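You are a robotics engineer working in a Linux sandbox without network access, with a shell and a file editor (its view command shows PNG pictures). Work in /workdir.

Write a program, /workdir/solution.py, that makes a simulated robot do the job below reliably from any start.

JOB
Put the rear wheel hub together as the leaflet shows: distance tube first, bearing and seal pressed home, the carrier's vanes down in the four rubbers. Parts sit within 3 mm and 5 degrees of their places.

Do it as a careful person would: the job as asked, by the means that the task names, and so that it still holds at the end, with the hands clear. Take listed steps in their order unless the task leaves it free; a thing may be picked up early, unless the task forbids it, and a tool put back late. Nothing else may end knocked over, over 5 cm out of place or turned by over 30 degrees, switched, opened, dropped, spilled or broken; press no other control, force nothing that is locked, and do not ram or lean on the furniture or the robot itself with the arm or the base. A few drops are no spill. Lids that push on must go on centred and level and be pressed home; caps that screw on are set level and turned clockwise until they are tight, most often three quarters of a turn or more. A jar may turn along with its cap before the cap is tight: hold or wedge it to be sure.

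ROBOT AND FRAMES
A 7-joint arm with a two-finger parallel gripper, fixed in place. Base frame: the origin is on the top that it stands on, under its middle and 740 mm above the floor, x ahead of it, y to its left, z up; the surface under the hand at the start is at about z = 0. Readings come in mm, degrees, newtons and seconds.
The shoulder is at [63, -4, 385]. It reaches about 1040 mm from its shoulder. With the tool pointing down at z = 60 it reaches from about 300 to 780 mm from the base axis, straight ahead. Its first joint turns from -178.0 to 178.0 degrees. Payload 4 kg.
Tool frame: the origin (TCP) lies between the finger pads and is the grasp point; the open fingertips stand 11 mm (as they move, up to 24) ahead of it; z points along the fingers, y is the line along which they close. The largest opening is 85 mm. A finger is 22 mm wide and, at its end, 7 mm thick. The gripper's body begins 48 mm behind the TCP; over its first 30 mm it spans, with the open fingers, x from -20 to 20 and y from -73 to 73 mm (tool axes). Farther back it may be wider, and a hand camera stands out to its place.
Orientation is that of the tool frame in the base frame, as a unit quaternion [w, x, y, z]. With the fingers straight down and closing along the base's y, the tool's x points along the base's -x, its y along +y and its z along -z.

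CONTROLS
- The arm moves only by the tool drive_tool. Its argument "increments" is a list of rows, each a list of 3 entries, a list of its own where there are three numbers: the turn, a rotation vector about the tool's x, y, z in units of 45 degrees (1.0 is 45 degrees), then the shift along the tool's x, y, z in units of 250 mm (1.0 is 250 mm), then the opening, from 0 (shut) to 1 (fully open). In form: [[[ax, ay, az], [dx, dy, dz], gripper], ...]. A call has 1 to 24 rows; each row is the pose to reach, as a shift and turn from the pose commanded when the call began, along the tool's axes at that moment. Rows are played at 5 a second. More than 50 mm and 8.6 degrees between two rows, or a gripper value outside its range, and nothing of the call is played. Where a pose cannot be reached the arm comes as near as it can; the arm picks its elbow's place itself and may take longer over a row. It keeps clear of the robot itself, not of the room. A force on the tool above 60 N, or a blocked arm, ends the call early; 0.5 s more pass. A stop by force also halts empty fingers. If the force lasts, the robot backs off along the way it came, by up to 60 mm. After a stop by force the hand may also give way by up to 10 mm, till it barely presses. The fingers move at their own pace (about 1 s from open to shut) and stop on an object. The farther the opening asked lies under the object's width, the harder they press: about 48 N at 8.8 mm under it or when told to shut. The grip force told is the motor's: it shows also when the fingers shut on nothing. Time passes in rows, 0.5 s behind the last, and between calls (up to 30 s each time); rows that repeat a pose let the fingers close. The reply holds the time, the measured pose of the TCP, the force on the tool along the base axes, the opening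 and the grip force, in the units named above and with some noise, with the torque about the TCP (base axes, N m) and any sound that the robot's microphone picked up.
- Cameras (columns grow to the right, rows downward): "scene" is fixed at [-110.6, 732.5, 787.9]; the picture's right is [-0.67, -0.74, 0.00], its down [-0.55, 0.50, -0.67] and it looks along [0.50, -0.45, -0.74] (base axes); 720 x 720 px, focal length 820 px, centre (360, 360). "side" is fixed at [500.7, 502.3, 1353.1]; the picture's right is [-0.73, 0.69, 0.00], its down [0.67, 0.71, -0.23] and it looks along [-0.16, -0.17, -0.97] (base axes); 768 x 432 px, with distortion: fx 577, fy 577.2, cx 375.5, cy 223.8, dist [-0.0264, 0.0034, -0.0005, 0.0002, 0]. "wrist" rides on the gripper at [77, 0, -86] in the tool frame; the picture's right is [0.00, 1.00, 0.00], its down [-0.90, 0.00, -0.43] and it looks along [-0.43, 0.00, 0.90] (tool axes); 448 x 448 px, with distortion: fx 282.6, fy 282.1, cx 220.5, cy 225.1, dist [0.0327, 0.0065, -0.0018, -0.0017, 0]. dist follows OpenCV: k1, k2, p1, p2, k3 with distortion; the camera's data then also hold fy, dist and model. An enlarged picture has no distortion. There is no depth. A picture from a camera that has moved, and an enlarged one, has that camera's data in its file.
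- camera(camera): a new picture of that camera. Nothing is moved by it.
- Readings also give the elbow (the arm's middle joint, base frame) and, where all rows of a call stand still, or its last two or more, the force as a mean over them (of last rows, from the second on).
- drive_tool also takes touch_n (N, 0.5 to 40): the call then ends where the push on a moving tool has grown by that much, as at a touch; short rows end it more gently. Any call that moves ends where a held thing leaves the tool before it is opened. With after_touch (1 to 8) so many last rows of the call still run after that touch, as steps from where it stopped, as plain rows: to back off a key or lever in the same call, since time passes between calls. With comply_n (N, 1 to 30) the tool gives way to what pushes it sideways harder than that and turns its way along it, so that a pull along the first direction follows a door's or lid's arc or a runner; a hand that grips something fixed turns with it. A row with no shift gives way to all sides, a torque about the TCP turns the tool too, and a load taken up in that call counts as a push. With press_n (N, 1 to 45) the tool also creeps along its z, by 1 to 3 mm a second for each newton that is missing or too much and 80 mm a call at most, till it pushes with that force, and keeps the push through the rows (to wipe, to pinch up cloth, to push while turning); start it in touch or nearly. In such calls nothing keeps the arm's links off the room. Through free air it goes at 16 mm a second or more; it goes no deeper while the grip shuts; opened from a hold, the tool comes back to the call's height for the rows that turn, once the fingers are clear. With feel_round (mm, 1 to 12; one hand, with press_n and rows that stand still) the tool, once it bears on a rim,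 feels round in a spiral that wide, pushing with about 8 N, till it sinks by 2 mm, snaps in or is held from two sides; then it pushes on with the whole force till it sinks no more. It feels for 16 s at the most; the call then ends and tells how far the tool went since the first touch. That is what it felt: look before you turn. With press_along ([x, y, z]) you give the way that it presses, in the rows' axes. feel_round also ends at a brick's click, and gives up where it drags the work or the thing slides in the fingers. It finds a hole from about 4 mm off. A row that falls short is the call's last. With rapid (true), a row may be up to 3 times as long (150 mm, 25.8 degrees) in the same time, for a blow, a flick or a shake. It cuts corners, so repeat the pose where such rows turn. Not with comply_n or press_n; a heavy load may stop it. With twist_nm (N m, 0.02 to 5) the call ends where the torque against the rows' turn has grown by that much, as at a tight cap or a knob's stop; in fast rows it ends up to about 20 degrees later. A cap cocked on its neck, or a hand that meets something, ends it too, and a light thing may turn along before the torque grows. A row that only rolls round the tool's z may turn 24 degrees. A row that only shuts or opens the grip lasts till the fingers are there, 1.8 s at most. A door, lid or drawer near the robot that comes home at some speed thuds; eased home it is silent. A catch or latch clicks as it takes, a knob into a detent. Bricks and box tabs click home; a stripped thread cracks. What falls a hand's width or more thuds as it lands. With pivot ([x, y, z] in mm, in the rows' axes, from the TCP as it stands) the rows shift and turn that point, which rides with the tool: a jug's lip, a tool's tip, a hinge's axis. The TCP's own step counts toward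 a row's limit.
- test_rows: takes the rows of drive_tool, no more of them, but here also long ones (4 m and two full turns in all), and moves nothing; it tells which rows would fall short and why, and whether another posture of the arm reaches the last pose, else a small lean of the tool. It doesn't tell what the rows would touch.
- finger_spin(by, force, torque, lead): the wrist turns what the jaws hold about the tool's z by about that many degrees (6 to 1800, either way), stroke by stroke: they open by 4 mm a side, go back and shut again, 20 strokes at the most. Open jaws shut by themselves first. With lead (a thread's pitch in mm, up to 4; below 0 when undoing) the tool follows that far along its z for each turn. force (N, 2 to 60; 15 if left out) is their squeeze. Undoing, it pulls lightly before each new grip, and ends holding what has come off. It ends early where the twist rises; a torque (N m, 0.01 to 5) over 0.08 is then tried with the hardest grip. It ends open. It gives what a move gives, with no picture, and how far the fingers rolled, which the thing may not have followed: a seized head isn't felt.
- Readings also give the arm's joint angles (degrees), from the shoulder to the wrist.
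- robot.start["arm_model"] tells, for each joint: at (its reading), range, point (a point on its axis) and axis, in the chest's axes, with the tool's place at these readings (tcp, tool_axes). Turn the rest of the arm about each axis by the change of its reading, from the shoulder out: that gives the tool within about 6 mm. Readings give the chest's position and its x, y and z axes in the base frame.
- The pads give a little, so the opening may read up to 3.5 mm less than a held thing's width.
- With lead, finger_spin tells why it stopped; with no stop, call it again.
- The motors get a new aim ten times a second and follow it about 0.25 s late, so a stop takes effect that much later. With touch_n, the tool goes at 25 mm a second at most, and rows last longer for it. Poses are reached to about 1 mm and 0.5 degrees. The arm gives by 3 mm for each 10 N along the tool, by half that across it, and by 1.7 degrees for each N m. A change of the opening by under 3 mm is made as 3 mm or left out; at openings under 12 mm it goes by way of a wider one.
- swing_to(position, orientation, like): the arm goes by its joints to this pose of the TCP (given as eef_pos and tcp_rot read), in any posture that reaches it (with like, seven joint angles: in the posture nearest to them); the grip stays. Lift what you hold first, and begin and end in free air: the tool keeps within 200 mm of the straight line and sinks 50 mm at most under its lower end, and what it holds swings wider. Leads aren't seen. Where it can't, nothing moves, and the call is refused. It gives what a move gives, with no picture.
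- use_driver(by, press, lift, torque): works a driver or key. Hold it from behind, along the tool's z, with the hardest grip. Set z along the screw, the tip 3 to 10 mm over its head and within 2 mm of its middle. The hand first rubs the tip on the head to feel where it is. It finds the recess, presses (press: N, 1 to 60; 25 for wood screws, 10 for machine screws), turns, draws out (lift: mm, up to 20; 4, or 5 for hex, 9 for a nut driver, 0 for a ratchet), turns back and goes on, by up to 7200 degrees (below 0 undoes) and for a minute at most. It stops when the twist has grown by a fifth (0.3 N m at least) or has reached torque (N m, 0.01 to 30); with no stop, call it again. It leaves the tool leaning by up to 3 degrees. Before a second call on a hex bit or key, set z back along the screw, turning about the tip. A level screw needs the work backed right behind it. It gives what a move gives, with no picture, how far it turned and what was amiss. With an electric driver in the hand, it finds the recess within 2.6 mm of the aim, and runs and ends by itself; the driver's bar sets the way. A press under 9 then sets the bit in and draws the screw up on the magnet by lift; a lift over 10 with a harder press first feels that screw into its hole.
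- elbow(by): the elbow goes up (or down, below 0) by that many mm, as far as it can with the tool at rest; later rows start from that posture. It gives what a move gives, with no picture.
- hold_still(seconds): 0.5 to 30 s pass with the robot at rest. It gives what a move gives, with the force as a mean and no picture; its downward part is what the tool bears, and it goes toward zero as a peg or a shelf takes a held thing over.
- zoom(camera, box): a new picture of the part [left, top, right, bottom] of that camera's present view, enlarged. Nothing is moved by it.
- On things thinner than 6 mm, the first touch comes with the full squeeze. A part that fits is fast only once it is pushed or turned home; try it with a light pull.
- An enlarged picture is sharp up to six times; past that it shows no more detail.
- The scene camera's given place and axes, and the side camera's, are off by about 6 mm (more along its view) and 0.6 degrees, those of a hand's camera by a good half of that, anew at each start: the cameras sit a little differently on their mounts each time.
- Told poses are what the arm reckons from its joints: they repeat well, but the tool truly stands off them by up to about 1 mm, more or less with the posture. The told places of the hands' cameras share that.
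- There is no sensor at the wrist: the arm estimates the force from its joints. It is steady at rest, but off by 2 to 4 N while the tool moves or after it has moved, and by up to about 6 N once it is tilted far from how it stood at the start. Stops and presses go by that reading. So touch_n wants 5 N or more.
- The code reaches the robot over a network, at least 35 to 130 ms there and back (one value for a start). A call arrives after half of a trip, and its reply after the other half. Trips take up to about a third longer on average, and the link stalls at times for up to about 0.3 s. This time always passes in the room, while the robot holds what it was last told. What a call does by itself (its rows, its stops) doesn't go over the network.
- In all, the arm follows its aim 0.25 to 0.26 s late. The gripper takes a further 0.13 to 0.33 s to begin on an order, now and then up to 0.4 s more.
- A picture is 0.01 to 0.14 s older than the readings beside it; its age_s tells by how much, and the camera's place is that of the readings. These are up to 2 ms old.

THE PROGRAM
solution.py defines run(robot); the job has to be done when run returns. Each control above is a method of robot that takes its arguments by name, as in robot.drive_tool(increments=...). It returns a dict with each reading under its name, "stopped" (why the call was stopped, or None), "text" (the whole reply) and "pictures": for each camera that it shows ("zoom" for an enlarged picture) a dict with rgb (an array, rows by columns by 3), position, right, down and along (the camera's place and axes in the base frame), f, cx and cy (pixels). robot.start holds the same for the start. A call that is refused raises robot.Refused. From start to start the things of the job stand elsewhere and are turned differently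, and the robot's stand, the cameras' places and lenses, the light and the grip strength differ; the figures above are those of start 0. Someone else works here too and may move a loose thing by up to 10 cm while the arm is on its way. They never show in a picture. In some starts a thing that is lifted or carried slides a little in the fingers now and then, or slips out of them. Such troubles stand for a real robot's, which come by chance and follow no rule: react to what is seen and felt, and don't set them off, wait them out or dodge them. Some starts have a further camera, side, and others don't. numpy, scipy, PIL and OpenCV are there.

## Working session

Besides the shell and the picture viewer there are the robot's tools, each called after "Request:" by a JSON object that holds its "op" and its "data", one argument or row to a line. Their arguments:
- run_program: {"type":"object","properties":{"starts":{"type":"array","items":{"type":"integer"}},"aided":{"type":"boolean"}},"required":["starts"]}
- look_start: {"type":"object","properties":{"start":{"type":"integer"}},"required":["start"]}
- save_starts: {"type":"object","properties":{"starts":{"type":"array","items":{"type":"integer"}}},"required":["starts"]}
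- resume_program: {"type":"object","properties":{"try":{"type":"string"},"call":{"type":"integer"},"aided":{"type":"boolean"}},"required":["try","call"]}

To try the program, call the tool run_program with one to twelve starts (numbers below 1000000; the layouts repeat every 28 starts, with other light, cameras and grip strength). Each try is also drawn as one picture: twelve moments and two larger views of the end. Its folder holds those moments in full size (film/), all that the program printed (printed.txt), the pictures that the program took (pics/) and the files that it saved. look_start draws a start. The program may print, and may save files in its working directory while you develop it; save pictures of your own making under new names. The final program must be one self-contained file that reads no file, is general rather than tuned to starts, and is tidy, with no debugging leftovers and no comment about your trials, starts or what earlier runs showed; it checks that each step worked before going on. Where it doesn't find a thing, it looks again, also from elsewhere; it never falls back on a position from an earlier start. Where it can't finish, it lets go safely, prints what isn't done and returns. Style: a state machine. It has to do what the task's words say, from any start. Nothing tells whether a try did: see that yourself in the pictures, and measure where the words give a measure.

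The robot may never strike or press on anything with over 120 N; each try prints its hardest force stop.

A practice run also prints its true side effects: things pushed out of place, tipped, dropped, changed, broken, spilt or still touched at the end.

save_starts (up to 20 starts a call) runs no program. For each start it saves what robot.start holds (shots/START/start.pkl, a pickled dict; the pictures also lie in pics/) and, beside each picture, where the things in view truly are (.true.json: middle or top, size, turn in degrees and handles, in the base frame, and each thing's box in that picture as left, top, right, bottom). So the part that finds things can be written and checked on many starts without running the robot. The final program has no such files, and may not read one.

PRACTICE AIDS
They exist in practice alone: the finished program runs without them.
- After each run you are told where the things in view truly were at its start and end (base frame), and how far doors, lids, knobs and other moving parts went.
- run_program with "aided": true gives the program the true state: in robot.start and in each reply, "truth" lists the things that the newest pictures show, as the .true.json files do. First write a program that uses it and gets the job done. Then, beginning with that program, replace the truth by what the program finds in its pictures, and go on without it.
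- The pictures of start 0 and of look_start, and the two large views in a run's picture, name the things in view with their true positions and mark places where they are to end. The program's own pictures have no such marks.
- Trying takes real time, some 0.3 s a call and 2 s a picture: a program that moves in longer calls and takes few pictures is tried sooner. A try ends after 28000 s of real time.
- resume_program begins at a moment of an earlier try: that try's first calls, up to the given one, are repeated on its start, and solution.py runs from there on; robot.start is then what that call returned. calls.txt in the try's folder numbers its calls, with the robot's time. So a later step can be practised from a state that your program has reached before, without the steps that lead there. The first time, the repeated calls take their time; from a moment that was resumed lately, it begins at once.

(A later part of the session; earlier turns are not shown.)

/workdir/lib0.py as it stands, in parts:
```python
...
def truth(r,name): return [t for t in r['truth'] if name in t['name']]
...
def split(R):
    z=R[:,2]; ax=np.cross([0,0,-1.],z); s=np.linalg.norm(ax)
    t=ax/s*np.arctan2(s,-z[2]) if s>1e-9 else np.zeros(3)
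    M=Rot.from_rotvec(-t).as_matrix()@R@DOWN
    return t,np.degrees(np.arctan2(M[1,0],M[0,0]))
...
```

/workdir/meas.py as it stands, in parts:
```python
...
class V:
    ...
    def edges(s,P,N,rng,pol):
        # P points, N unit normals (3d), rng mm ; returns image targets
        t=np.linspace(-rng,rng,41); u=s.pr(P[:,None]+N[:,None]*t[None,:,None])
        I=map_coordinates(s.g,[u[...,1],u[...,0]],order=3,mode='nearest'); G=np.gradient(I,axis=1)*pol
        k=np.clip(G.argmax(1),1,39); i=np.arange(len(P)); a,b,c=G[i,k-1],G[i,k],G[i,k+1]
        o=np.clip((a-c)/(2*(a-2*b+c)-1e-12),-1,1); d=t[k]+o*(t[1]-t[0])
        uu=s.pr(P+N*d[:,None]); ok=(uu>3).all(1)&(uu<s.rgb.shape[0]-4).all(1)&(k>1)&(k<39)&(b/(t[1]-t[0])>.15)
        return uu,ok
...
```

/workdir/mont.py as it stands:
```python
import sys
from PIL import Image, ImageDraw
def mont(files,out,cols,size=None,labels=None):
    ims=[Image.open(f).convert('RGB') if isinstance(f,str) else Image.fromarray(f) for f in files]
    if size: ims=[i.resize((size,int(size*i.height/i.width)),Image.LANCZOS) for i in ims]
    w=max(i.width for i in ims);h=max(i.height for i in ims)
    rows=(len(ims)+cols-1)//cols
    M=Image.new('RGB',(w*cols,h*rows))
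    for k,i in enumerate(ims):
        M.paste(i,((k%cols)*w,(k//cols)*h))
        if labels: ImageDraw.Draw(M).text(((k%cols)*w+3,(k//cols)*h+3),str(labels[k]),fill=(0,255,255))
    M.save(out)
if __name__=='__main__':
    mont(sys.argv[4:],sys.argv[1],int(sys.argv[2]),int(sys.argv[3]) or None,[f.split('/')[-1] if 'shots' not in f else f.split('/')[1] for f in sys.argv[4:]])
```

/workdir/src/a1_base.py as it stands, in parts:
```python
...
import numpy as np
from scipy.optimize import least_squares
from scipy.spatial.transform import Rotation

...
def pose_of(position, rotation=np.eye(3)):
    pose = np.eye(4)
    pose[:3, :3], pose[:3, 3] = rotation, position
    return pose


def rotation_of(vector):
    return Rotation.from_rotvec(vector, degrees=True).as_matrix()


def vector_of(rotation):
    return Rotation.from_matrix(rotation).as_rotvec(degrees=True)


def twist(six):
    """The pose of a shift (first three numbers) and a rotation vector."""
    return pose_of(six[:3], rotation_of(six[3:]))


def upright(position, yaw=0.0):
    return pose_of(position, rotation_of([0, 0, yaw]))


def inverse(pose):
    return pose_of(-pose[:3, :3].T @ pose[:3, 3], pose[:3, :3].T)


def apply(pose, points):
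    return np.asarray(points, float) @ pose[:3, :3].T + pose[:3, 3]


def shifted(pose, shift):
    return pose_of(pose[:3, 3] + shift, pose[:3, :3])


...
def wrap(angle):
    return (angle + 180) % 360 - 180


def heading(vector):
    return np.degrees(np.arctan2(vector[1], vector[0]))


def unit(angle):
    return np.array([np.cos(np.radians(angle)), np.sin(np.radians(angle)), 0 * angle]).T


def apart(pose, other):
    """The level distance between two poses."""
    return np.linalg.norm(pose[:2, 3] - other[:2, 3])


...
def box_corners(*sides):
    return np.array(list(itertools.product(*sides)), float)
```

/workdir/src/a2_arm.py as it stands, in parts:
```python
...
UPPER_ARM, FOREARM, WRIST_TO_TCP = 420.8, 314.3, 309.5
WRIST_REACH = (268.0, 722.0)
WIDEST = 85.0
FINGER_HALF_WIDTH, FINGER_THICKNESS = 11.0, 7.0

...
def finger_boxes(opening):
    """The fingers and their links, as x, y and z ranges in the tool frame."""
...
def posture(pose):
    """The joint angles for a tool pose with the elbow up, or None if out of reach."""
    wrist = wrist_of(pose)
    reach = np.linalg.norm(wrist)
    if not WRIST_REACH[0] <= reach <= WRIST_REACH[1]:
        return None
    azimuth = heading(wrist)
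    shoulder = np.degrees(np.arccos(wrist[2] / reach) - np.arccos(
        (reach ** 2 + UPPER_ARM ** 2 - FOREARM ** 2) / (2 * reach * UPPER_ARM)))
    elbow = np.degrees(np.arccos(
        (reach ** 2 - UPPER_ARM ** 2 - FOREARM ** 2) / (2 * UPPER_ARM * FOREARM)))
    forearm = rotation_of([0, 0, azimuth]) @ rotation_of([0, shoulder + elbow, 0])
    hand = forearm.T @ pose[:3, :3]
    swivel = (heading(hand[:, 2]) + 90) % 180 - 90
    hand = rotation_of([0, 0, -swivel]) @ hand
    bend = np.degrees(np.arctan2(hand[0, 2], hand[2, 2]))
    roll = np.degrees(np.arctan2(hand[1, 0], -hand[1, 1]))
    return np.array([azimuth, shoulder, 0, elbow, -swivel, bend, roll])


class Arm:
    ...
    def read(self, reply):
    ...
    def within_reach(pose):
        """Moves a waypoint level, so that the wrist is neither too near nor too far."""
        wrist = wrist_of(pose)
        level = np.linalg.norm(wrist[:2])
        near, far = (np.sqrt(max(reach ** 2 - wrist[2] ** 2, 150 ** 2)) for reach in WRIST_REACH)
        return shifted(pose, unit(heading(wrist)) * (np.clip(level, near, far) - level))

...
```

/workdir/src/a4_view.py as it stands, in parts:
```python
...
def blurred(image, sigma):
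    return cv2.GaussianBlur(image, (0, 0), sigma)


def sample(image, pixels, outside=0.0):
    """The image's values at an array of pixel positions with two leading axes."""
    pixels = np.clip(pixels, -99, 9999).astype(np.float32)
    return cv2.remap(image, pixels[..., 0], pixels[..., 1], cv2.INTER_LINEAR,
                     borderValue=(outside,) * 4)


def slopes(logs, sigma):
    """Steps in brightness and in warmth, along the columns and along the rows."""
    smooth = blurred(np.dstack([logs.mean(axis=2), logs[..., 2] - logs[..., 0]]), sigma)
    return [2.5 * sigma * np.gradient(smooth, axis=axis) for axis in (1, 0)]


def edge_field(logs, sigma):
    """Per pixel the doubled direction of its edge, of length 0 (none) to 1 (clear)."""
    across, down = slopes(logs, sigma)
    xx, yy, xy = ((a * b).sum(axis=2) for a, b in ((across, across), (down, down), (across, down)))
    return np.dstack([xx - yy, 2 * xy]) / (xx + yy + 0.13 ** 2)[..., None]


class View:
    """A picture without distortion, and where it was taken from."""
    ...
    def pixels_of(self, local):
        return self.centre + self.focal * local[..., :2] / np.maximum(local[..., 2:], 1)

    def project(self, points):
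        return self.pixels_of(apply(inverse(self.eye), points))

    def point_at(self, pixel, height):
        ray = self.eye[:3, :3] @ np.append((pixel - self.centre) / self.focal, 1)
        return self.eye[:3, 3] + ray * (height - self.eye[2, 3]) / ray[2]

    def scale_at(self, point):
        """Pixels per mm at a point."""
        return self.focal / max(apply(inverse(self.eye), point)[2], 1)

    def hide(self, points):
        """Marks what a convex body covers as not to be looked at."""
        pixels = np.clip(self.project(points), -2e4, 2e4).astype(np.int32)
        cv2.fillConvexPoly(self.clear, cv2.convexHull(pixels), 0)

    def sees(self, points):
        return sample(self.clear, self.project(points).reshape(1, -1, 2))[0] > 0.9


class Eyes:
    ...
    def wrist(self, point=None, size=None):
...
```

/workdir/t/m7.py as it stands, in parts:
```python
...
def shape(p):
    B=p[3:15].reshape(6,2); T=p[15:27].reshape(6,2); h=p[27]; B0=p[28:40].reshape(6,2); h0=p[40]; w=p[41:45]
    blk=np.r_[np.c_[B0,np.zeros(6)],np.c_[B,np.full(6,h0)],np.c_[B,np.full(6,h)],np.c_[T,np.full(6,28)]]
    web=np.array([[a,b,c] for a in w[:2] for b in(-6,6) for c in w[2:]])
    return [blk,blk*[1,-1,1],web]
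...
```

```bash
cd /workdir/src && python3 - <<'E'
s=open('a2_arm.py').read()
s=s.replace("WRIST_REACH = (268.0, 722.0)\n","WRIST_REACH = (268.0, 722.0)\nWRIST_OFF_AXIS = 200.0\n")
s=s.replace("    if not WRIST_REACH[0] <= reach <= WRIST_REACH[1]:\n","    if not WRIST_REACH[0] <= reach <= WRIST_REACH[1] or np.hypot(*wrist[:2]) < WRIST_OFF_AXIS:\n")
s=s.replace("""        near, far = (np.sqrt(max(reach ** 2 - wrist[2] ** 2, 150 ** 2)) for reach in WRIST_REACH)
""","""        near, far = (np.sqrt(max(reach ** 2 - wrist[2] ** 2, WRIST_OFF_AXIS ** 2))
                     for reach in WRIST_REACH)
""")
open('a2_arm.py','w').write(s)
s=open('a1_base.py').read().replace("from scipy.optimize import least_squares\n","")
open('a1_base.py','w').write(s)
s=open('a4_view.py').read()
s=s.replace('''def sample(image, pixels, outside=0.0):''','''def sample(image, pixels, blend=cv2.INTER_LINEAR):''').replace('''cv2.INTER_LINEAR,
                     borderValue=(outside,) * 4)''','blend)')
open('a4_view.py','w').write(s)
E
cat > a3_parts.py <<'E'
# ---------------------------------------------------------------- the parts

@dataclass(frozen=True)
class Part:
    name: str
    height: float
    radius: float
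    colour: str
    rings: tuple = ()       # its round edges, as (radius, z)
    face: tuple = (0, 0)    # the radii between which the colour shows from above
    home: float = 0.0       # the height of its top in the finished hub
    entry: float = 0.0      # the height of the rim that its foot goes through
    width: float = 0.0      # the gripper's opening on it
    depth: float = 0.0      # how far below its top the fingertips take it
    most_pitch: float = 0.0  # the tool's steepest pitch with which it can be put in


HUB = Part("hub", 78, 73, "grey", face=(20, 60), home=78,
           rings=((19.7, 0), (28.97, 0), (57.35, 0), (61.6, 0),
                  (18.7, -1), (29.95, -1), (56.35, -1), (62.6, -1)))
TUBE = Part("distance tube", 55, 10, "grey", face=(6.6, 9.2),
            rings=((6.35, 0), (9.1, 0), (10, -0.9)),
            home=69.5, entry=70, width=20, depth=9, most_pitch=50)
BEARING = Part("bearing", 12, 18.5, "grey", face=(15.7, 18),
               rings=((6.4, 0), (8.8, 0), (15.6, 0), (17.9, 0)),
               home=82, entry=78, width=36.7, depth=7, most_pitch=10)
RUBBER = Part("rubber", 28, 38, "black",
              home=86, entry=78, width=25.3, depth=11, most_pitch=10)
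CARRIER = Part("sprocket carrier", 54, 73, "grey", face=(19, 64),
               rings=((18.8, 0), (23.7, 0), (17.8, -1), (24.5, -0.8), (34.5, -20)),
               home=120, entry=86, width=48, depth=13, most_pitch=16)
SEAL = Part("dust seal", 9, 17.5, "red", face=(13, 17.2),
            rings=((13.7, 0), (14.9, 0), (15.8, 0), (17.5, -1), (12.7, -1)),
            home=124.3, entry=120, width=9.9, depth=5.5, most_pitch=0)
COLLAR = Part("collar", 25, 12.4, "gold", face=(6.8, 11.8),
              rings=((6.45, 0), (11.4, 0), (12.3, -0.9)),
              home=135.3, entry=124.3, width=24.8, depth=9, most_pitch=50)
LEAFLET_ORDER = (TUBE, BEARING, RUBBER, RUBBER, RUBBER, RUBBER, CARRIER, SEAL, COLLAR)

POCKET_RADIUS = 40.2        # from the hub's axis to a seated rubber's origin
RUBBER_WAIST = 2.0          # from a rubber's origin out to the middle of the grip
LOBE_SIDE = [(-8.7, 4.9), (15.4, 4.9), (13.3, 16.2), (8.5, 27.1), (1.4, 37), (-15.4, 20.3)]
LOBE_TOP = [(-7.8, 6), (14.1, 5.6), (12.1, 15.9), (7.65, 26.4), (1.6, 35), (-13.5, 19.8)]
LOBE = np.array([(x, y, z) for polygon, z in ((LOBE_SIDE, -28), (LOBE_SIDE, -2.4), (LOBE_TOP, 0))
                 for x, y in polygon])
RUBBER_BODIES = (LOBE, LOBE * [1, -1, 1], box_corners((-6.3, 11.9), (-6, 6), (-28, -24.7)))

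# An outline is an array of points on a part's edges, each with a second point just beside it.


def ring_outline(radius, z, middle=(0, 0)):
    angles = np.linspace(0, 360, int(30 + 1.2 * radius), endpoint=False)
    return radius * np.stack([unit(angles), unit(angles + 1)], axis=1) + [*middle, z]


def line_outline(start, end):
    parts = np.linspace(0.12, 0.88, int(np.linalg.norm(np.subtract(end, start)) / 1.6) + 2)
    return start + (parts[:, None, None] + [[0], [0.01]]) * np.subtract(end, start)


def fourfold(outline, first=0.0):
    return np.concatenate([apply(upright([0, 0, 0], first + 90 * k), outline) for k in range(4)])


RIBS = fourfold(np.concatenate([line_outline([31, y, z], [56, y, z]) for y, z in (
    (1.6, 0), (-1.6, 0), (2.5, -0.9), (-2.5, -0.9))]), 45)
NUTS = fourfold(np.concatenate([ring_outline(3.2, -12.5, (46, 0)), ring_outline(5.6, -14, (46, 0))]))


def hulls_of(view, bodies, pose):
    return [cv2.convexHull(view.project(apply(pose, body)).astype(np.float32)) for body in bodies]


def outline_of(part, view, pose):
    """The edges to look for: a round part's rings, or a rubber's silhouette."""
    if part.rings:
        return np.concatenate([ring_outline(*ring) for ring in part.rings])
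    hulls, kept = hulls_of(view, RUBBER_BODIES, pose), []
    for index, lobe in enumerate(RUBBER_BODIES[:2]):
        pixels = view.project(apply(pose, lobe)).astype(np.float32)
        corners = lobe[cv2.convexHull(pixels, returnPoints=False).ravel()]
        edge = np.concatenate([line_outline(a, b) for a, b in zip(corners, np.roll(corners, 1, 0))])
        kept += [pair for pair, pixel in zip(edge, view.project(apply(pose, edge[:, 0])))
                 if all(cv2.pointPolygonTest(hulls[other], pixel.tolist(), True) < -1
                        for other in (1 - index, 2))]
    return np.array(kept)


def bodies_of(part):
    """Convex point sets that make up a part."""
    if part is RUBBER:
        return RUBBER_BODIES
    layers = [(part.radius, 0, -part.height)]
    if part is CARRIER:
        layers = [(25, 0, -20), (part.radius, -20, -26), (56, -26, -part.height)]
    circle = unit(np.arange(0, 360, 15))
    return [np.concatenate([radius * circle + [0, 0, z] for z in ends]) for radius, *ends in layers]


E
cat > a5_fit.py <<'E'
# ---------------------------------------------------------------- fitting outlines to pictures

def nudged(pose, axes, six):
    """The pose after a shift and a turn about its origin, both given in some axes."""
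    return pose_of(pose[:3, 3] + axes @ six[:3], rotation_of(axes @ six[3:]) @ pose[:3, :3])


def search(view, outline, pose, spans, step, axes=np.eye(3)):
    """Tries a grid of nudges (spans: three shifts, three turns); gives the best pose and its score.

    The score is the share of the outline that lies along clear edges of the picture.
    """
    lever = np.linalg.norm(outline[:, 0], axis=1).mean()
    steps = [step] * 3 + [np.degrees(step / lever)] * 3
    grid = box_corners(*(np.arange(-round(span / size), round(span / size) + 1) * size
                         for span, size in zip(spans, steps)))
    field = edge_field(view.logs, max(0.6 * step * view.scale_at(pose[:3, 3]), 0.8))
    field *= view.clear[..., None]
    to_eye = inverse(view.eye)
    rotations = to_eye[:3, :3] @ rotation_of(grid[:, 3:] @ axes.T) @ pose[:3, :3]
    origins = apply(to_eye, pose[:3, 3] + grid[:, :3] @ axes.T)
    local = outline.reshape(-1, 3).astype(np.float32) @ rotations.transpose(0, 2, 1).astype(
        np.float32) + origins[:, None].astype(np.float32)
    pixels = view.pixels_of(local)
    across, down = np.moveaxis(pixels[:, 1::2] - pixels[:, ::2], -1, 0)
    found = sample(field, pixels[:, ::2])
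    agreement = (found[..., 0] * (down ** 2 - across ** 2) - found[..., 1] * 2 * across * down) / (
        across ** 2 + down ** 2 + 1e-12)
    best = agreement.sum(axis=1).argmax()
    pose = nudged(pose, axes, grid[best])
    seen = max(view.sees(apply(pose, outline[:, 0])).sum(), 0.3 * len(outline))
    return pose, agreement[best].sum() / seen


def match(view, outline, pose):
    """Finds the picture's edges right beside an outline: points, pixels and normals per mm."""
    scale = view.scale_at(pose[:3, 3])
    pixels, beside = np.moveaxis(view.project(apply(pose, outline)), 1, 0)
    normals = (beside - pixels) @ [[0, 1], [-1, 0]]
    normals /= np.linalg.norm(normals, axis=1, keepdims=True) + 1e-9
    offsets = np.linspace(-1, 1, 25) * max(0.5 * scale, 1.3)
    probes = pixels[:, None] + normals[:, None] * offsets[:, None]
    across, down = (sample(slope, probes, cv2.INTER_CUBIC)
                    for slope in slopes(view.logs, max(0.13 * scale, 0.7)))
    strength = np.linalg.norm(across * normals[:, None, :1] + down * normals[:, None, 1:], axis=2)
    peak = strength.argmax(axis=1)
    good = ((peak > 0) & (peak < len(offsets) - 1) & (strength.max(axis=1) > 0.07)
            & (sample(view.clear, probes).min(axis=1) > 0.9))
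    return outline[good, 0], (pixels + normals * offsets[peak, None])[good], normals[good] / scale


def solve(views, matches, to_eyes, spreads):
    """Robust least squares for the numbers that lay matched points on their edges.

    to_eyes(numbers) gives the part's pose in each camera; spreads tell how far each
    number is expected to be from zero (0: it is fixed).
    """
    def misses(numbers):
        return np.concatenate([
            ((view.pixels_of(apply(to_eye, points)) - pixels) * normals).sum(axis=1)
            for view, (points, pixels, normals), to_eye in zip(views, matches, to_eyes(numbers))])

    spreads = np.array(spreads, float)
    basis = np.diag(spreads)[spreads > 0]
    values = np.zeros(len(basis))
    for noise in (3, 1, 0.4, 0.2, 0.12, 0.12):
        miss = misses(values @ basis)
        slope = np.stack([misses(values @ basis + 1e-3 * row) - miss for row in basis], 1) / 1e-3
        trust = 25 * len(views) / max(len(miss), 25) / (0.12 ** 2 * (1 + (miss / noise) ** 2))
        values -= np.linalg.solve(slope.T @ (trust[:, None] * slope) + np.eye(len(basis)),
                                  slope.T @ (trust * miss) + values)
    return values @ basis


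def refine(view, outline, pose, spreads, axes=np.eye(3)):
    """Polishes a pose that is already within half a millimetre; gives it and its score."""
    to_eye, start = inverse(view.eye), pose
    for _ in range(2):
        six = solve([view], [match(view, outline, pose)],
                    lambda six: [to_eye @ nudged(start, axes, six)], spreads)
        pose = nudged(start, axes, six)
    return search(view, outline, pose, [0] * 6, 0.25)


def fit_standing(view, part, pose, slack):
    """The pose and score of a part that stands level within slack mm of a guess."""
    turns = part is RUBBER
    step = max(slack / 7, 0.3)
    pose, _ = search(view, outline_of(part, view, pose), pose,
                     [slack, slack, 0, 0, 0, turns * min(3 * slack, 18)], step)
    while step > 0.3:
        slack, step = 1.6 * step, max(step / 3, 0.3)
        pose, _ = search(view, outline_of(part, view, pose), pose,
                         [slack, slack, 0, 0, 0, turns * 2.5 * slack], step)
    return refine(view, outline_of(part, view, pose), pose, [2, 2, 0, 0, 0, turns * 3])


def fit_turn(view, marks, pose):
    """The turn about its axis of a part with marks at every quarter turn, and its score."""
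    pose, _ = search(view, marks, pose, [0, 0, 0, 0, 0, 46], 0.9)
    return search(view, marks, pose, [0, 0, 0, 0, 0, 1.5], 0.15)


def calibrate(views, hubs, told_mount):
    """The wrist camera's true mount, from the hub's pose as fitted in each view."""
    outline = outline_of(HUB, None, None)
    matches = [match(view, outline, hub) for view, hub in zip(views, hubs)]
    middle = np.median([hub[:3, 3] for hub in hubs], axis=0) * [1, 1, 0] + [0, 0, HUB.height]

    def to_eyes(numbers):
        return [inverse(view.tool @ told_mount @ twist(numbers[:6]))
                @ pose_of(middle + numbers[6:], hub[:3, :3]) for view, hub in zip(views, hubs)]

    numbers = solve(views, matches, to_eyes, [5, 5, 8, 0.5, 0.5, 0.4, 10, 10, 0.02])
    return told_mount @ twist(numbers[:6]), middle + numbers[6:]


E
cd /workdir; cat > t/ds.py <<'E'
import sys,glob,pickle,time; sys.path.insert(0,'/workdir')
import os
src=''.join(open(f).read() for f in sorted(glob.glob('/workdir/src/a[1-7]*.py')))
exec(compile(src,'src','exec'))
from mont import mont
np.set_printoptions(suppress=True,linewidth=200,precision=2)
SETS=sorted(glob.glob('/workdir/runs/01[345]_*/data.pkl'))
def load(f):
    d=pickle.load(open(f,'rb')); V={}
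    for n,p in d['views'].items():
        v=View(p,p['eye'],p['tool']); v.truth=p.get('truth'); V[n]=v
        if v.tool is not None:
            for box in finger_boxes(p['w']): v.hide(apply(v.tool,box_corners(*box)))
    return V,d['truth'],d['told']
PARTS={p.name.split()[-1]:p for p in (HUB,TUBE,BEARING,RUBBER,CARRIER,SEAL,COLLAR)}
def tpose(t): return upright([*t['centre'][:2],PARTS[t['name'].split()[-1]].height],t['yaw'])
def draw(v,o,pose,im=None,col=(0,255,0),k=1):
    if im is None: im=cv2.resize((255*(v.rgb/255)**.7).astype(np.uint8),None,fx=k,fy=k,interpolation=cv2.INTER_CUBIC)
    for u in np.int32(np.round((v.project(apply(pose,o[:,0]))+.5)*k-.5)):
        if 0<=u[0]<im.shape[1] and 0<=u[1]<im.shape[0]: im[u[1],u[0]]=col
    return im
def cal(V,T,told,log=False):
    H=tpose([t for t in T if 'hub' in t['name']][0]); views=[V[n] for n in V if n.startswith('cal')]; hubs=[]; sc=[]
    o=outline_of(HUB,None,None)
    for v in views:
        ray=v.eye[:3,:3]
        p,s=search(v,o[:len(o)//2:2],H,[10,10,12,0,0,0],1.5,ray); p,s=search(v,o,p,[1.5,1.5,4,0,0,0],.4,ray); p,s=refine(v,o,p,[2,2,4,.3,.3,0],ray); hubs.append(p); sc.append(s)
    mount,c=calibrate(views,hubs,told); e=inverse(told)@mount
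    for v in V.values():
        if v.tool is not None: v.eye=v.tool@mount
    if log:
        r=np.array([fit_standing(v,HUB,upright(c),2)[0][:2,3]-c[:2] for v in views])
        print(e[:3,3],vector_of(e[:3,:3]),'hub',c-H[:3,3],'score',np.round(min(sc),2),'resid',np.abs(r).max().round(2))
    return H,c
E
cat > t/d1.py <<'E'
exec(open('/workdir/t/ds.py').read())
from collections import defaultdict
res=defaultdict(list); err=defaultdict(list)
for f in SETS:
    V,T,told=load(f); t0=time.time(); H,c=cal(V,T,told,True)
    p,s=fit_standing(V['hubtop'],HUB,upright(c),3); q,s2=fit_turn(V['hubtop'],RIBS,p)
    err['hub'].append([*(p[:2,3]-H[:2,3]),(heading(q[:,0])-heading(H[:,0])+45)%90-45,s,s2])
    items=[(V[n],HUB,upright(c)) for n in V if n.startswith('cal')]
    for n,v in V.items():
        if n.startswith('close'):
            part=PARTS[v.truth['name'].split()[-1]]; G=tpose(v.truth); p,s=fit_standing(v,part,G@twist([3,-4,0,0,0,7]),8); s2=0; dy=0
            if part is CARRIER: p,s2=fit_turn(v,NUTS,p); dy=(heading(p[:,0])-heading(G[:,0])+45)%90-45
            if part is RUBBER: dy=wrap(heading(p[:,0])-heading(G[:,0]))
            err[part.name].append([*(p[:2,3]-G[:2,3]),dy,s,s2]); items.append((v,part,p))
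    for v,part,p in items:
        for r in part.rings:
            o=ring_outline(*r); P,u,N=match(v,o,p)
            if len(P)>3: res[part.name,r].append([np.median(((u-v.project(apply(p,P)))*N).sum(1)),search(v,o,p,[0]*6,.25)[1]])
for k,e in err.items(): e=np.array(e); print(k,'mean',e.mean(0),'max',np.abs(e[:,:3]).max(0),'min score',e[:,3:].min(0))
for k,e in res.items(): print(k,np.median(e,0))
E
time python3 t/d1.py
```

```text
[ 0.58 -1.59 -6.62] [ 0.09 -0.05 -0.23] hub [-0.57 -0.38  0.  ] score 0.6 resid 0.3
[-1.32  0.76  1.23] [-0.08  0.13  0.09] hub [-0.27 -0.16  0.01] score 0.62 resid 0.31
[-1.01  2.3   1.58] [0.42 0.03 0.38] hub [-0.87  0.15 -0.  ] score 0.6 resid 0.21
[-0.49  1.89 -3.45] [0.29 0.15 0.15] hub [ 0.68 -0.2   0.  ] score 0.6 resid 0.17
[ 2.04  1.7  -3.35] [ 0.31 -0.04 -0.12] hub [0.27 0.41 0.  ] score 0.58 resid 0.11
[-2.92 -0.42 -3.76] [-0.2  -0.08  0.13] hub [ 0.85 -0.43 -0.  ] score 0.58 resid 0.23
[-0.66  5.47 -5.22] [-0.04  0.07  0.15] hub [ 0.56 -0.25 -0.  ] score 0.56 resid 0.19
[1.41 2.78 1.07] [ 0.07  0.2  -0.07] hub [-0.24  0.45  0.01] score 0.6 resid 0.18
[ 0.98  1.03 -4.39] [-0.16  0.2   0.04] hub [ 0.23 -0.6  -0.  ] score 0.62 resid 0.17
[ 3.53 -2.47 -2.79] [0.09 0.27 0.52] hub [-0.02  0.68 -0.01] score 0.58 resid 0.26
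[-4.85 -2.82  0.73] [ 0.12 -0.27 -0.21] hub [-0.28  0.01  0.01] score 0.53 resid 0.36
hub mean [ 0.09 -0.12 -0.07  0.61  0.85] max [1.42 1.06 0.53] min score [0.55 0.77]
collar mean [ 0.22 -0.15  0.    0.97  0.  ] max [1.54 1.18 0.  ] min score [0.96 0.  ]
rubber mean [ 0.03 -0.07 -0.01  0.88  0.  ] max [1.94 1.36 0.6 ] min score [0.79 0.  ]
bearing mean [ 0.1  -0.03  0.    0.9   0.  ] max [1.23 1.29 0.  ] min score [0.79 0.  ]
dust seal mean [0.31 0.14 0.   0.85 0.  ] max [1.54 1.48 0.  ] min score [0.82 0.  ]
distance tube mean [0.28 0.   0.   0.82 0.  ] max [1.19 1.08 0.  ] min score [0.8 0. ]
sprocket carrier mean [-0.01 -0.07 -0.01  0.59  0.72] max [1.08 1.6  0.55] min score [0.51 0.69]
('hub', (19.7, 0)) [0.   0.81]
('hub', (28.97, 0)) [-0.04  0.78]
('hub', (57.35, 0)) [0.04 0.69]
('hub', (61.6, 0)) [0.12 0.72]
('hub', (18.7, -1)) [0.   0.66]
('hub', (29.95, -1)) [-0.04  0.5 ]
('hub', (56.35, -1)) [0.04 0.68]
('hub', (62.6, -1)) [-0.08  0.5 ]
('collar', (6.45, 0)) [0.   0.98]
('collar', (11.4, 0)) [0.12 0.98]
('collar', (12.3, -0.9)) [-0.02  0.95]
('bearing', (6.4, 0)) [0.08 0.93]
('bearing', (8.8, 0)) [0.06 0.91]
('bearing', (15.6, 0)) [-0.04  0.91]
('bearing', (17.9, 0)) [0.04 0.94]
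('dust seal', (13.7, 0)) [0.   0.81]
('dust seal', (14.9, 0)) [0.   0.92]
('dust seal', (15.8, 0)) [0.  0.9]
('dust seal', (17.5, -1)) [0.04 0.82]
('dust seal', (12.7, -1)) [-0.25  0.8 ]
('distance tube', (6.35, 0)) [0.04 0.97]
('distance tube', (9.1, 0)) [0.17 0.91]
('distance tube', (10, -0.9)) [0.15 0.6 ]
('sprocket carrier', (18.8, 0)) [-0.14  0.89]
('sprocket carrier', (23.7, 0)) [-0.19  0.55]
('sprocket carrier', (17.8, -1)) [-0.24  0.71]
('sprocket carrier', (24.5, -0.8)) [-0.1   0.27]
('sprocket carrier', (34.5, -20)) [0.43 0.64]
real	0m43.906s
user	0m43.957s
sys	0m0.714s
```

```bash
cd /workdir/src && python3 - <<'E'
s=open('a3_parts.py').read()
s=s.replace("(61.6, 0)","(61.7, 0)").replace("(62.6, -1)","(62.55, -1)").replace("((6.35, 0), (9.1, 0), (10, -0.9))","((6.4, 0), (9.25, 0), (10.1, -0.9))")
s=s.replace("((6.4, 0), (8.8, 0), (15.6, 0), (17.9, 0))","((6.45, 0), (8.85, 0), (15.6, 0), (17.9, 0))")
s=s.replace("((18.8, 0), (23.7, 0), (17.8, -1), (24.5, -0.8), (34.5, -20))","((18.65, 0), (23.55, 0), (17.6, -1), (34.9, -20))")
s=s.replace("(12.7, -1))","(12.45, -1))").replace("(11.4, 0)","(11.5, 0)")
open('a3_parts.py','w').write(s)
E
cat > a6_find.py <<'E'
# ---------------------------------------------------------------- finding things on the bench

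def level_grid(middle, half, grain, height):
    """Points of a level square; columns go along x and rows along y."""
    ticks = np.arange(-half, half + grain / 2, grain)
    x, y = np.meshgrid(middle[0] + ticks, middle[1] + ticks)
    return np.dstack([x, y, np.full_like(x, height)])


def tints(logs):
    """Green over red and blue over green, as logarithms."""
    return np.diff(blurred(logs, 0.9), axis=2)


def wood_tint(view, hub):
    """The bench's tint in this camera, from the warm pixels round the hub."""
    points = level_grid(hub[:3, 3], 200, 4, 0)
    found = sample(tints(view.logs), view.project(points)).reshape(-1, 2)[view.sees(points)]
    warmth = found.sum(axis=1)
    return np.median(found[warmth < np.percentile(warmth, 20) + 0.2], axis=0)


def colours(view, wood):
    """Masks of the parts' colours and of the bare bench."""
    green, blue = np.moveaxis(tints(view.logs) - wood, -1, 0)
    light = blurred(view.logs.mean(axis=2), 0.9)
    masks = {"grey": green + blue > 0.33,
             "red": (green < -0.28) & (blue > -0.15),
             "gold": (blue < -0.33) & (green > -0.3)}
    masks["wood"] = ~(masks["grey"] | masks["red"] | masks["gold"])
    lit = np.percentile(light[masks["wood"]], 75) if masks["wood"].any() else light.max()
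    masks["black"] = (green + blue > 0.25) & (light < lit - 0.45)
    return {name: (mask * view.clear).astype(np.float32) for name, mask in masks.items()}


def spot_round(view, masks, part, middle, half):
    """Likely places of a round part, as (score, pose), by its rings and its colour."""
    grain = 2.0 if part.radius > 30 else 0.8
    points = level_grid(middle, half, grain, part.height)
    pixels = view.project(points)
    soft = max(0.45 * grain * view.scale_at([*middle[:2], part.height]), 0.4)
    field = edge_field(sample(blurred(view.logs, soft), pixels), 0.8)
    field *= sample(view.clear, pixels)[..., None]
    offsets = level_grid([0, 0], grain * round((part.radius + 18) / grain), grain, 0)
    radius, angle = np.linalg.norm(offsets, axis=2), np.arctan2(offsets[..., 1], offsets[..., 0])

    def mean_over(image, weights, turn=1.0):
        return cv2.filter2D(image, -1, (turn * weights / weights.sum()).astype(np.float32),
                            borderType=cv2.BORDER_CONSTANT)

    def share(colour, inner, outer):
        return mean_over(sample(masks[colour], pixels), (radius >= inner) & (radius <= outer))

    rings = sum(np.exp(-((radius - ring) / (0.7 * grain)) ** 2) / ring
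                for ring, z in part.rings if z == 0)
    score = (mean_over(field[..., 0], rings, np.cos(2 * angle))
             + mean_over(field[..., 1], rings, np.sin(2 * angle))).clip(0)
    score *= share(part.colour, *part.face)
    score *= (share("wood", part.radius + 6, part.radius + 18) / 0.45).clip(0.3, 1)
    peaks = (score == cv2.dilate(score, np.ones((15, 15)))) & (score > 0.15)
    return [(score[at], upright(points[at])) for at in zip(*np.nonzero(peaks))]


def silhouette_of(view, part, pose):
    mask = np.zeros(view.clear.shape, np.uint8)
    for hull in hulls_of(view, bodies_of(part), pose):
        cv2.fillConvexPoly(mask, np.round(hull * 16).astype(np.int32), 1, shift=4)
    return mask


def spot_rubbers(view, masks):
    """Likely places of rubbers, as (score, pose), from black blobs of the right shape."""
    size = 2 * int(1.2 * view.scale_at(view.point_at(np.array(view.clear.shape) / 2, 0))) + 1
    black = cv2.morphologyEx(masks["black"].astype(np.uint8), cv2.MORPH_OPEN, np.ones((size, size)))
    black = cv2.morphologyEx(black, cv2.MORPH_CLOSE, np.ones((2 * size + 1,) * 2))
    count, labels, stats, centres = cv2.connectedComponentsWithStats(black)
    found = []
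    for label in range(1, count):
        middle = view.point_at(centres[label], RUBBER.height / 2)
        if not 900 < stats[label, cv2.CC_STAT_AREA] / view.scale_at(middle) ** 2 < 3600:
            continue
        blob, trials = labels == label, []
        for yaw in range(0, 360, 12):
            pose = upright([*middle[:2], RUBBER.height], yaw)
            rows, columns = np.nonzero(silhouette_of(view, RUBBER, pose))
            if len(rows):
                drawn = view.point_at(np.array([columns.mean(), rows.mean()]), RUBBER.height / 2)
                pose = shifted(pose, middle - drawn)
                drawn = silhouette_of(view, RUBBER, pose) > 0
                trials.append(((drawn & blob).sum() / (drawn | blob).sum(), pose))
        overlap, pose = max(trials, key=lambda trial: trial[0], default=(0, None))
        if overlap > 0.62:
            found.append((2.5 * (overlap - 0.6), pose))
    return found


def spot(view, wood, parts, middle, half):
    """All likely places of these parts round a point, best first, as (score, part, pose)."""
    masks, found = colours(view, wood), []
    for part in parts:
        places = (spot_rubbers(view, masks) if part is RUBBER
                  else spot_round(view, masks, part, middle, half))
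        found += [(score, part, pose) for score, pose in places]
    return sorted(found, key=lambda item: -item[0])


E
cd /workdir; cat > t/d2.py <<'E'
exec(open('/workdir/t/ds.py').read())
from collections import defaultdict
good=defaultdict(list); bad=defaultdict(list); ims=[]
for f in SETS:
    V,T,told=load(f); H,c=cal(V,T,told); T=[t for t in T if t['name'].split()[-1] in PARTS]
    ws=wood_tint(V['scene1'],H); ww=wood_tint(V['wide'],H); t0=time.time(); seen=defaultdict(float)
    for n,v in V.items():
        kind=n.rstrip('0123456789').split('_')[0]
        if kind not in('scene','tile','wide','near'): continue
        mid,half=(H[:3,3],520) if kind!='near' else (np.array(v.truth['centre']),200)
        found=spot(v,ww if v.tool is not None else ws,PARTS.values(),mid,half)
        hit=set()
        for s,part,p in found:
            m=[i for i,t in enumerate(T) if PARTS[t['name'].split()[-1]] is part and apart(tpose(t),p)<(25 if v.tool is None else 8)]
            if m:
                hit.add(m[0]); seen[m[0],v.tool is None]=max(seen[m[0],v.tool is None],s*(kind!='near'))
                good[part.name,kind].append(s)
                if part is RUBBER and abs(wrap(heading(p[:,0])-T[m[0]]['yaw']))>16: print('yaw off',f[-16:-9],n,round(s,2))
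            else: bad[part.name,kind].append((round(float(s),2),f[-11:-9],n,int(p[0,3]),int(p[1,3])))
        if kind=='near' and T.index(v.truth) not in hit: print('near miss',f[-16:-9],n)
    print(f[-16:-9],ws,ww,'%.1fs'%(time.time()-t0),'weak',[(T[i]['name'].split()[-1],round(float(seen[i,True]),2),round(float(seen[i,False]),2)) for i in range(len(T)) if max(seen[i,True],seen[i,False])<.4])
for k in sorted(good): print(k,len(good[k]),np.percentile(good[k],[0,10,50]),len(bad[k]),sorted(bad[k])[::-1][:2])
E
time python3 t/d2.py
```

```text
yaw off _start0 scene1 0.15
yaw off _start0 tile3 0.17
yaw off _start0 tile3 0.06
near miss _start0 near_collar0
_start0 [-0.26 -0.46] [-0.19 -0.38] 17.9s weak [('rubber', 0.0, 0.24), ('rubber', 0.17, 0.2), ('rubber', 0.06, 0.0)]
yaw off _start1 wide 0.05
_start1 [-0.18 -0.36] [-0.32 -0.41] 17.6s weak [('bearing', 0.32, 0.29)]
near miss start30 near_collar3
start30 [-0.25 -0.41] [-0.22 -0.36] 17.0s weak []
yaw off start31 scene 0.48
yaw off start31 wide 0.13
yaw off start31 tile0 0.13
yaw off start31 near_bearing6 0.36
start31 [-0.25 -0.4 ] [-0.27 -0.4 ] 17.4s weak [('collar', 0.0, 0.0), ('rubber', 0.13, 0.24), ('seal', 0.0, 0.2)]
yaw off start32 wide 0.26
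near miss start32 near_collar0
start32 [-0.23 -0.38] [-0.22 -0.35] 16.9s weak []
near miss start33 near_collar1
start33 [-0.28 -0.38] [-0.26 -0.35] 17.2s weak []
near miss start34 near_collar0
start34 [-0.24 -0.4 ] [-0.3  -0.41] 17.1s weak []
yaw off start35 scene 0.39
yaw off start35 scene 0.37
yaw off start35 scene1 0.37
yaw off start35 scene1 0.35
near miss start35 near_collar1
start35 [-0.25 -0.34] [-0.23 -0.35] 17.2s weak [('rubber', 0.0, 0.33)]
yaw off start36 wide 0.06
yaw off start36 near_bearing4 0.33
yaw off start36 near_rubber7 0.42
start36 [-0.27 -0.44] [-0.29 -0.46] 16.5s weak []
yaw off start37 wide 0.15
yaw off start37 tile0 0.2
near miss start37 near_collar1
yaw off start37 near_tube3 0.24
start37 [-0.29 -0.43] [-0.26 -0.4 ] 16.8s weak []
near miss start40 near_collar1
yaw off start40 near_tube4 0.16
start40 [-0.19 -0.37] [-0.2  -0.36] 15.9s weak []
('bearing', 'near') 42 [0.22 0.53 0.84] 24 [(0.22, '40', 'near_carrier7', 199, 700), (0.19, 't0', 'near_seal6', 107, 249)]
('bearing', 'scene') 22 [0.22 0.26 0.47] 123 [(0.28, '32', 'scene1', 759, -19), (0.25, '34', 'scene1', 367, 603)]
('bearing', 'tile') 21 [0.28 0.53 0.6 ] 92 [(0.31, '34', 'tile3', 367, 603), (0.3, '32', 'tile3', 758, -19)]
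('bearing', 'wide') 10 [0.29 0.34 0.47] 22 [(0.22, '36', 'wide', 616, 434), (0.19, 't1', 'wide', 551, 0)]
('collar', 'near') 27 [0.18 0.2  0.88] 3 [(0.25, 't1', 'near_carrier8', 621, -360), (0.21, 't0', 'near_rubber3', 576, 155)]
('collar', 'scene') 29 [0.24 0.35 0.74] 11 [(0.51, '31', 'scene', 74, 326), (0.48, '31', 'scene1', 75, 326)]
('collar', 'tile') 23 [0.25 0.26 0.78] 7 [(0.67, '31', 'tile0', 74, 326), (0.66, '31', 'tile1', 74, 326)]
('collar', 'wide') 9 [0.2  0.21 0.71] 4 [(0.36, '32', 'wide', 97, -196), (0.27, 't0', 'wide', 562, 144)]
('distance tube', 'near') 37 [0.56 0.8  0.93] 871 [(0.82, 't0', 'near_collar0', 577, 141), (0.8, '34', 'near_collar0', 295, -171)]
('distance tube', 'scene') 24 [0.15 0.49 0.64] 919 [(0.66, '33', 'scene1', 532, -403), (0.66, '33', 'scene', 532, -403)]
('distance tube', 'tile') 19 [0.19 0.67 0.74] 628 [(0.7, '33', 'tile1', 532, -403), (0.67, '33', 'tile0', 532, -403)]
('distance tube', 'wide') 8 [0.6  0.71 0.82] 423 [(0.71, 't0', 'wide', 421, 341), (0.46, '35', 'wide', 583, 293)]
('dust seal', 'near') 37 [0.27 0.32 0.45] 0 []
('dust seal', 'scene') 21 [0.16 0.46 0.49] 100 [(0.48, '31', 'scene', 77, 240), (0.47, '31', 'scene1', 77, 240)]
('dust seal', 'tile') 15 [0.21 0.52 0.57] 57 [(0.5, '31', 'tile1', 76, 240), (0.29, '35', 'tile0', 909, 224)]
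('dust seal', 'wide') 7 [0.2  0.27 0.38] 0 []
('hub', 'near') 13 [0.22 0.29 0.41] 76 [(0.49, '35', 'near_rubber7', 458, 123), (0.49, '31', 'near_tube4', 211, 223)]
('hub', 'scene') 22 [0.53 0.65 0.68] 101 [(0.35, 't0', 'scene', 109, 319), (0.34, 't0', 'scene1', 109, 319)]
('hub', 'tile') 24 [0.16 0.24 0.55] 61 [(0.34, 't0', 'tile0', 109, 319), (0.32, '31', 'tile0', 286, 242)]
('rubber', 'near') 153 [0.05 0.31 0.47] 18 [(0.65, '33', 'near_rubber8', 617, -318), (0.58, '31', 'near_seal8', -229, -109)]
('rubber', 'scene') 79 [0.15 0.36 0.43] 18 [(0.45, 't1', 'scene', 318, -510), (0.44, 't1', 'scene1', 318, -510)]
('rubber', 'tile') 54 [0.06 0.47 0.63] 15 [(0.67, 't0', 'tile1', 960, -579), (0.54, '40', 'tile3', 163, 673)]
('rubber', 'wide') 31 [0.05 0.06 0.18] 8 [(0.31, '37', 'wide', -94, -191), (0.25, '32', 'wide', -115, -184)]
('sprocket carrier', 'near') 24 [0.16 0.35 0.51] 126 [(0.51, '35', 'near_tube4', 458, 114), (0.51, '35', 'near_rubber7', 460, 113)]
('sprocket carrier', 'scene') 19 [0.3  0.45 0.51] 309 [(0.57, 't0', 'scene', 319, 205), (0.56, 't0', 'scene1', 319, 205)]
('sprocket carrier', 'tile') 12 [0.34 0.46 0.52] 159 [(0.56, 't0', 'tile1', 319, 205), (0.53, 't0', 'tile0', 323, 211)]
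('sprocket carrier', 'wide') 6 [0.55 0.57 0.64] 69 [(0.46, '36', 'wide', 507, 179), (0.42, '34', 'wide', 372, 387)]
real	3m22.052s
user	3m27.784s
sys	0m2.989s
```

```bash
cd /workdir; cat > t/d3.py <<'E'
exec(open('/workdir/t/ds.py').read())
ims=[]
for f,n in ((0,'near_collar0'),(0,'wide'),(3,'wide'),(7,'near_collar1'),(2,'near_rubber0'),(7,'scene1')):
    V,T,told=load(SETS[f]); H=tpose([t for t in T if 'hub' in t['name']][0]); v=V[n]; w=wood_tint(V['wide' if v.tool is not None else 'scene1'],H); m=colours(v,w)
    im=np.zeros(v.rgb.shape,np.uint8)
    for k,c in (('wood',(120,90,40)),('grey',(200,200,200)),('red',(255,0,0)),('gold',(255,255,0)),('black',(0,0,255))): im[m[k]>0]=c
    ims+=[v.rgb,im]
mont(ims,'t/a.png',4,400)
for f in SETS:
    V,T,told=load(f); H=tpose([t for t in T if 'hub' in t['name']][0]); w=wood_tint(V['wide'],H); o=[]
    for n,v in V.items():
        if n.startswith('close') and 'carrier' not in n and ('rubber' not in n or not any('rub' in x for x in o)):
            part=PARTS[v.truth['name'].split()[-1]]; p,_=fit_standing(v,part,tpose(v.truth),8)
            P=ring_outline(np.mean(part.face),0)[:,0] if part.rings else ring_outline(6,0,(0,17))[:,0]
            u=v.project(apply(p,P))[None]; lit=np.median(v.logs.mean(2))
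            o.append('%s %s %.1f'%(n[6:9],np.median(sample(tints(v.logs)-np.float32(w),u)[0],0),np.median(sample(v.logs.mean(2),u))-lit))
    print(' | '.join(sorted(o)))
E
python3 t/d3.py
```

```text
bea [0.23 0.41] 0.7 | col [0.23 0.38] 0.6 | rub [0.2  0.35] -0.8 | sea [-0.07  0.28] -0.5 | tub [0.2  0.38] 0.8
bea [0.32 0.41] 0.9 | col [ 0.13 -0.55] 0.6 | rub [0.21 0.35] -0.8 | sea [-0.25  0.16] -1.0 | tub [0.32 0.38] 1.0
bea [0.22 0.36] 0.9 | col [0.24 0.18] 0.8 | rub [0.22 0.36] -0.9 | sea [-0.25  0.19] -1.1 | tub [0.23 0.32] 0.9
bea [0.26 0.41] 1.0 | col [ 0.1  -0.43] 0.6 | rub [0.21 0.35] -0.9 | sea [-0.05  0.28] -0.5 | tub [0.27 0.4 ] 1.0
bea [0.2  0.34] 1.0 | col [ 0.22 -0.02] 0.7 | rub [0.22 0.37] -0.8 | sea [-0.09  0.27] -0.7 | tub [0.22 0.31] 0.5
bea [0.26 0.35] 1.0 | col [0.26 0.08] 0.8 | rub [0.21 0.35] -0.8 | sea [-0.18  0.23] -0.9 | tub [0.26 0.35] 1.0
bea [0.29 0.41] 0.9 | col [0.3  0.39] 0.7 | rub [0.21 0.35] -0.8 | sea [-0.11  0.27] -0.6 | tub [0.29 0.38] 1.1
bea [0.21 0.32] 0.9 | col [0.23 0.22] 0.8 | rub [0.21 0.35] -0.8 | sea [-0.21  0.23] -0.8 | tub [0.21 0.31] 0.9
bea [0.27 0.43] 1.1 | col [ 0.27 -0.04] 0.9 | rub [0.21 0.35] -0.9 | sea [-0.07  0.22] -0.7 | tub [0.29 0.46] 1.0
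bea [0.21 0.33] 0.4 | col [0.26 0.24] 0.8 | rub [0.22 0.35] -0.8 | sea [-0.12  0.24] -0.8 | tub [0.26 0.4 ] 0.9
bea [0.21 0.39] 0.8 | col [0.21 0.36] 0.7 | rub [0.21 0.36] -0.8 | sea [-0.27  0.22] -0.5 | tub [0.2  0.36] 0.9
```

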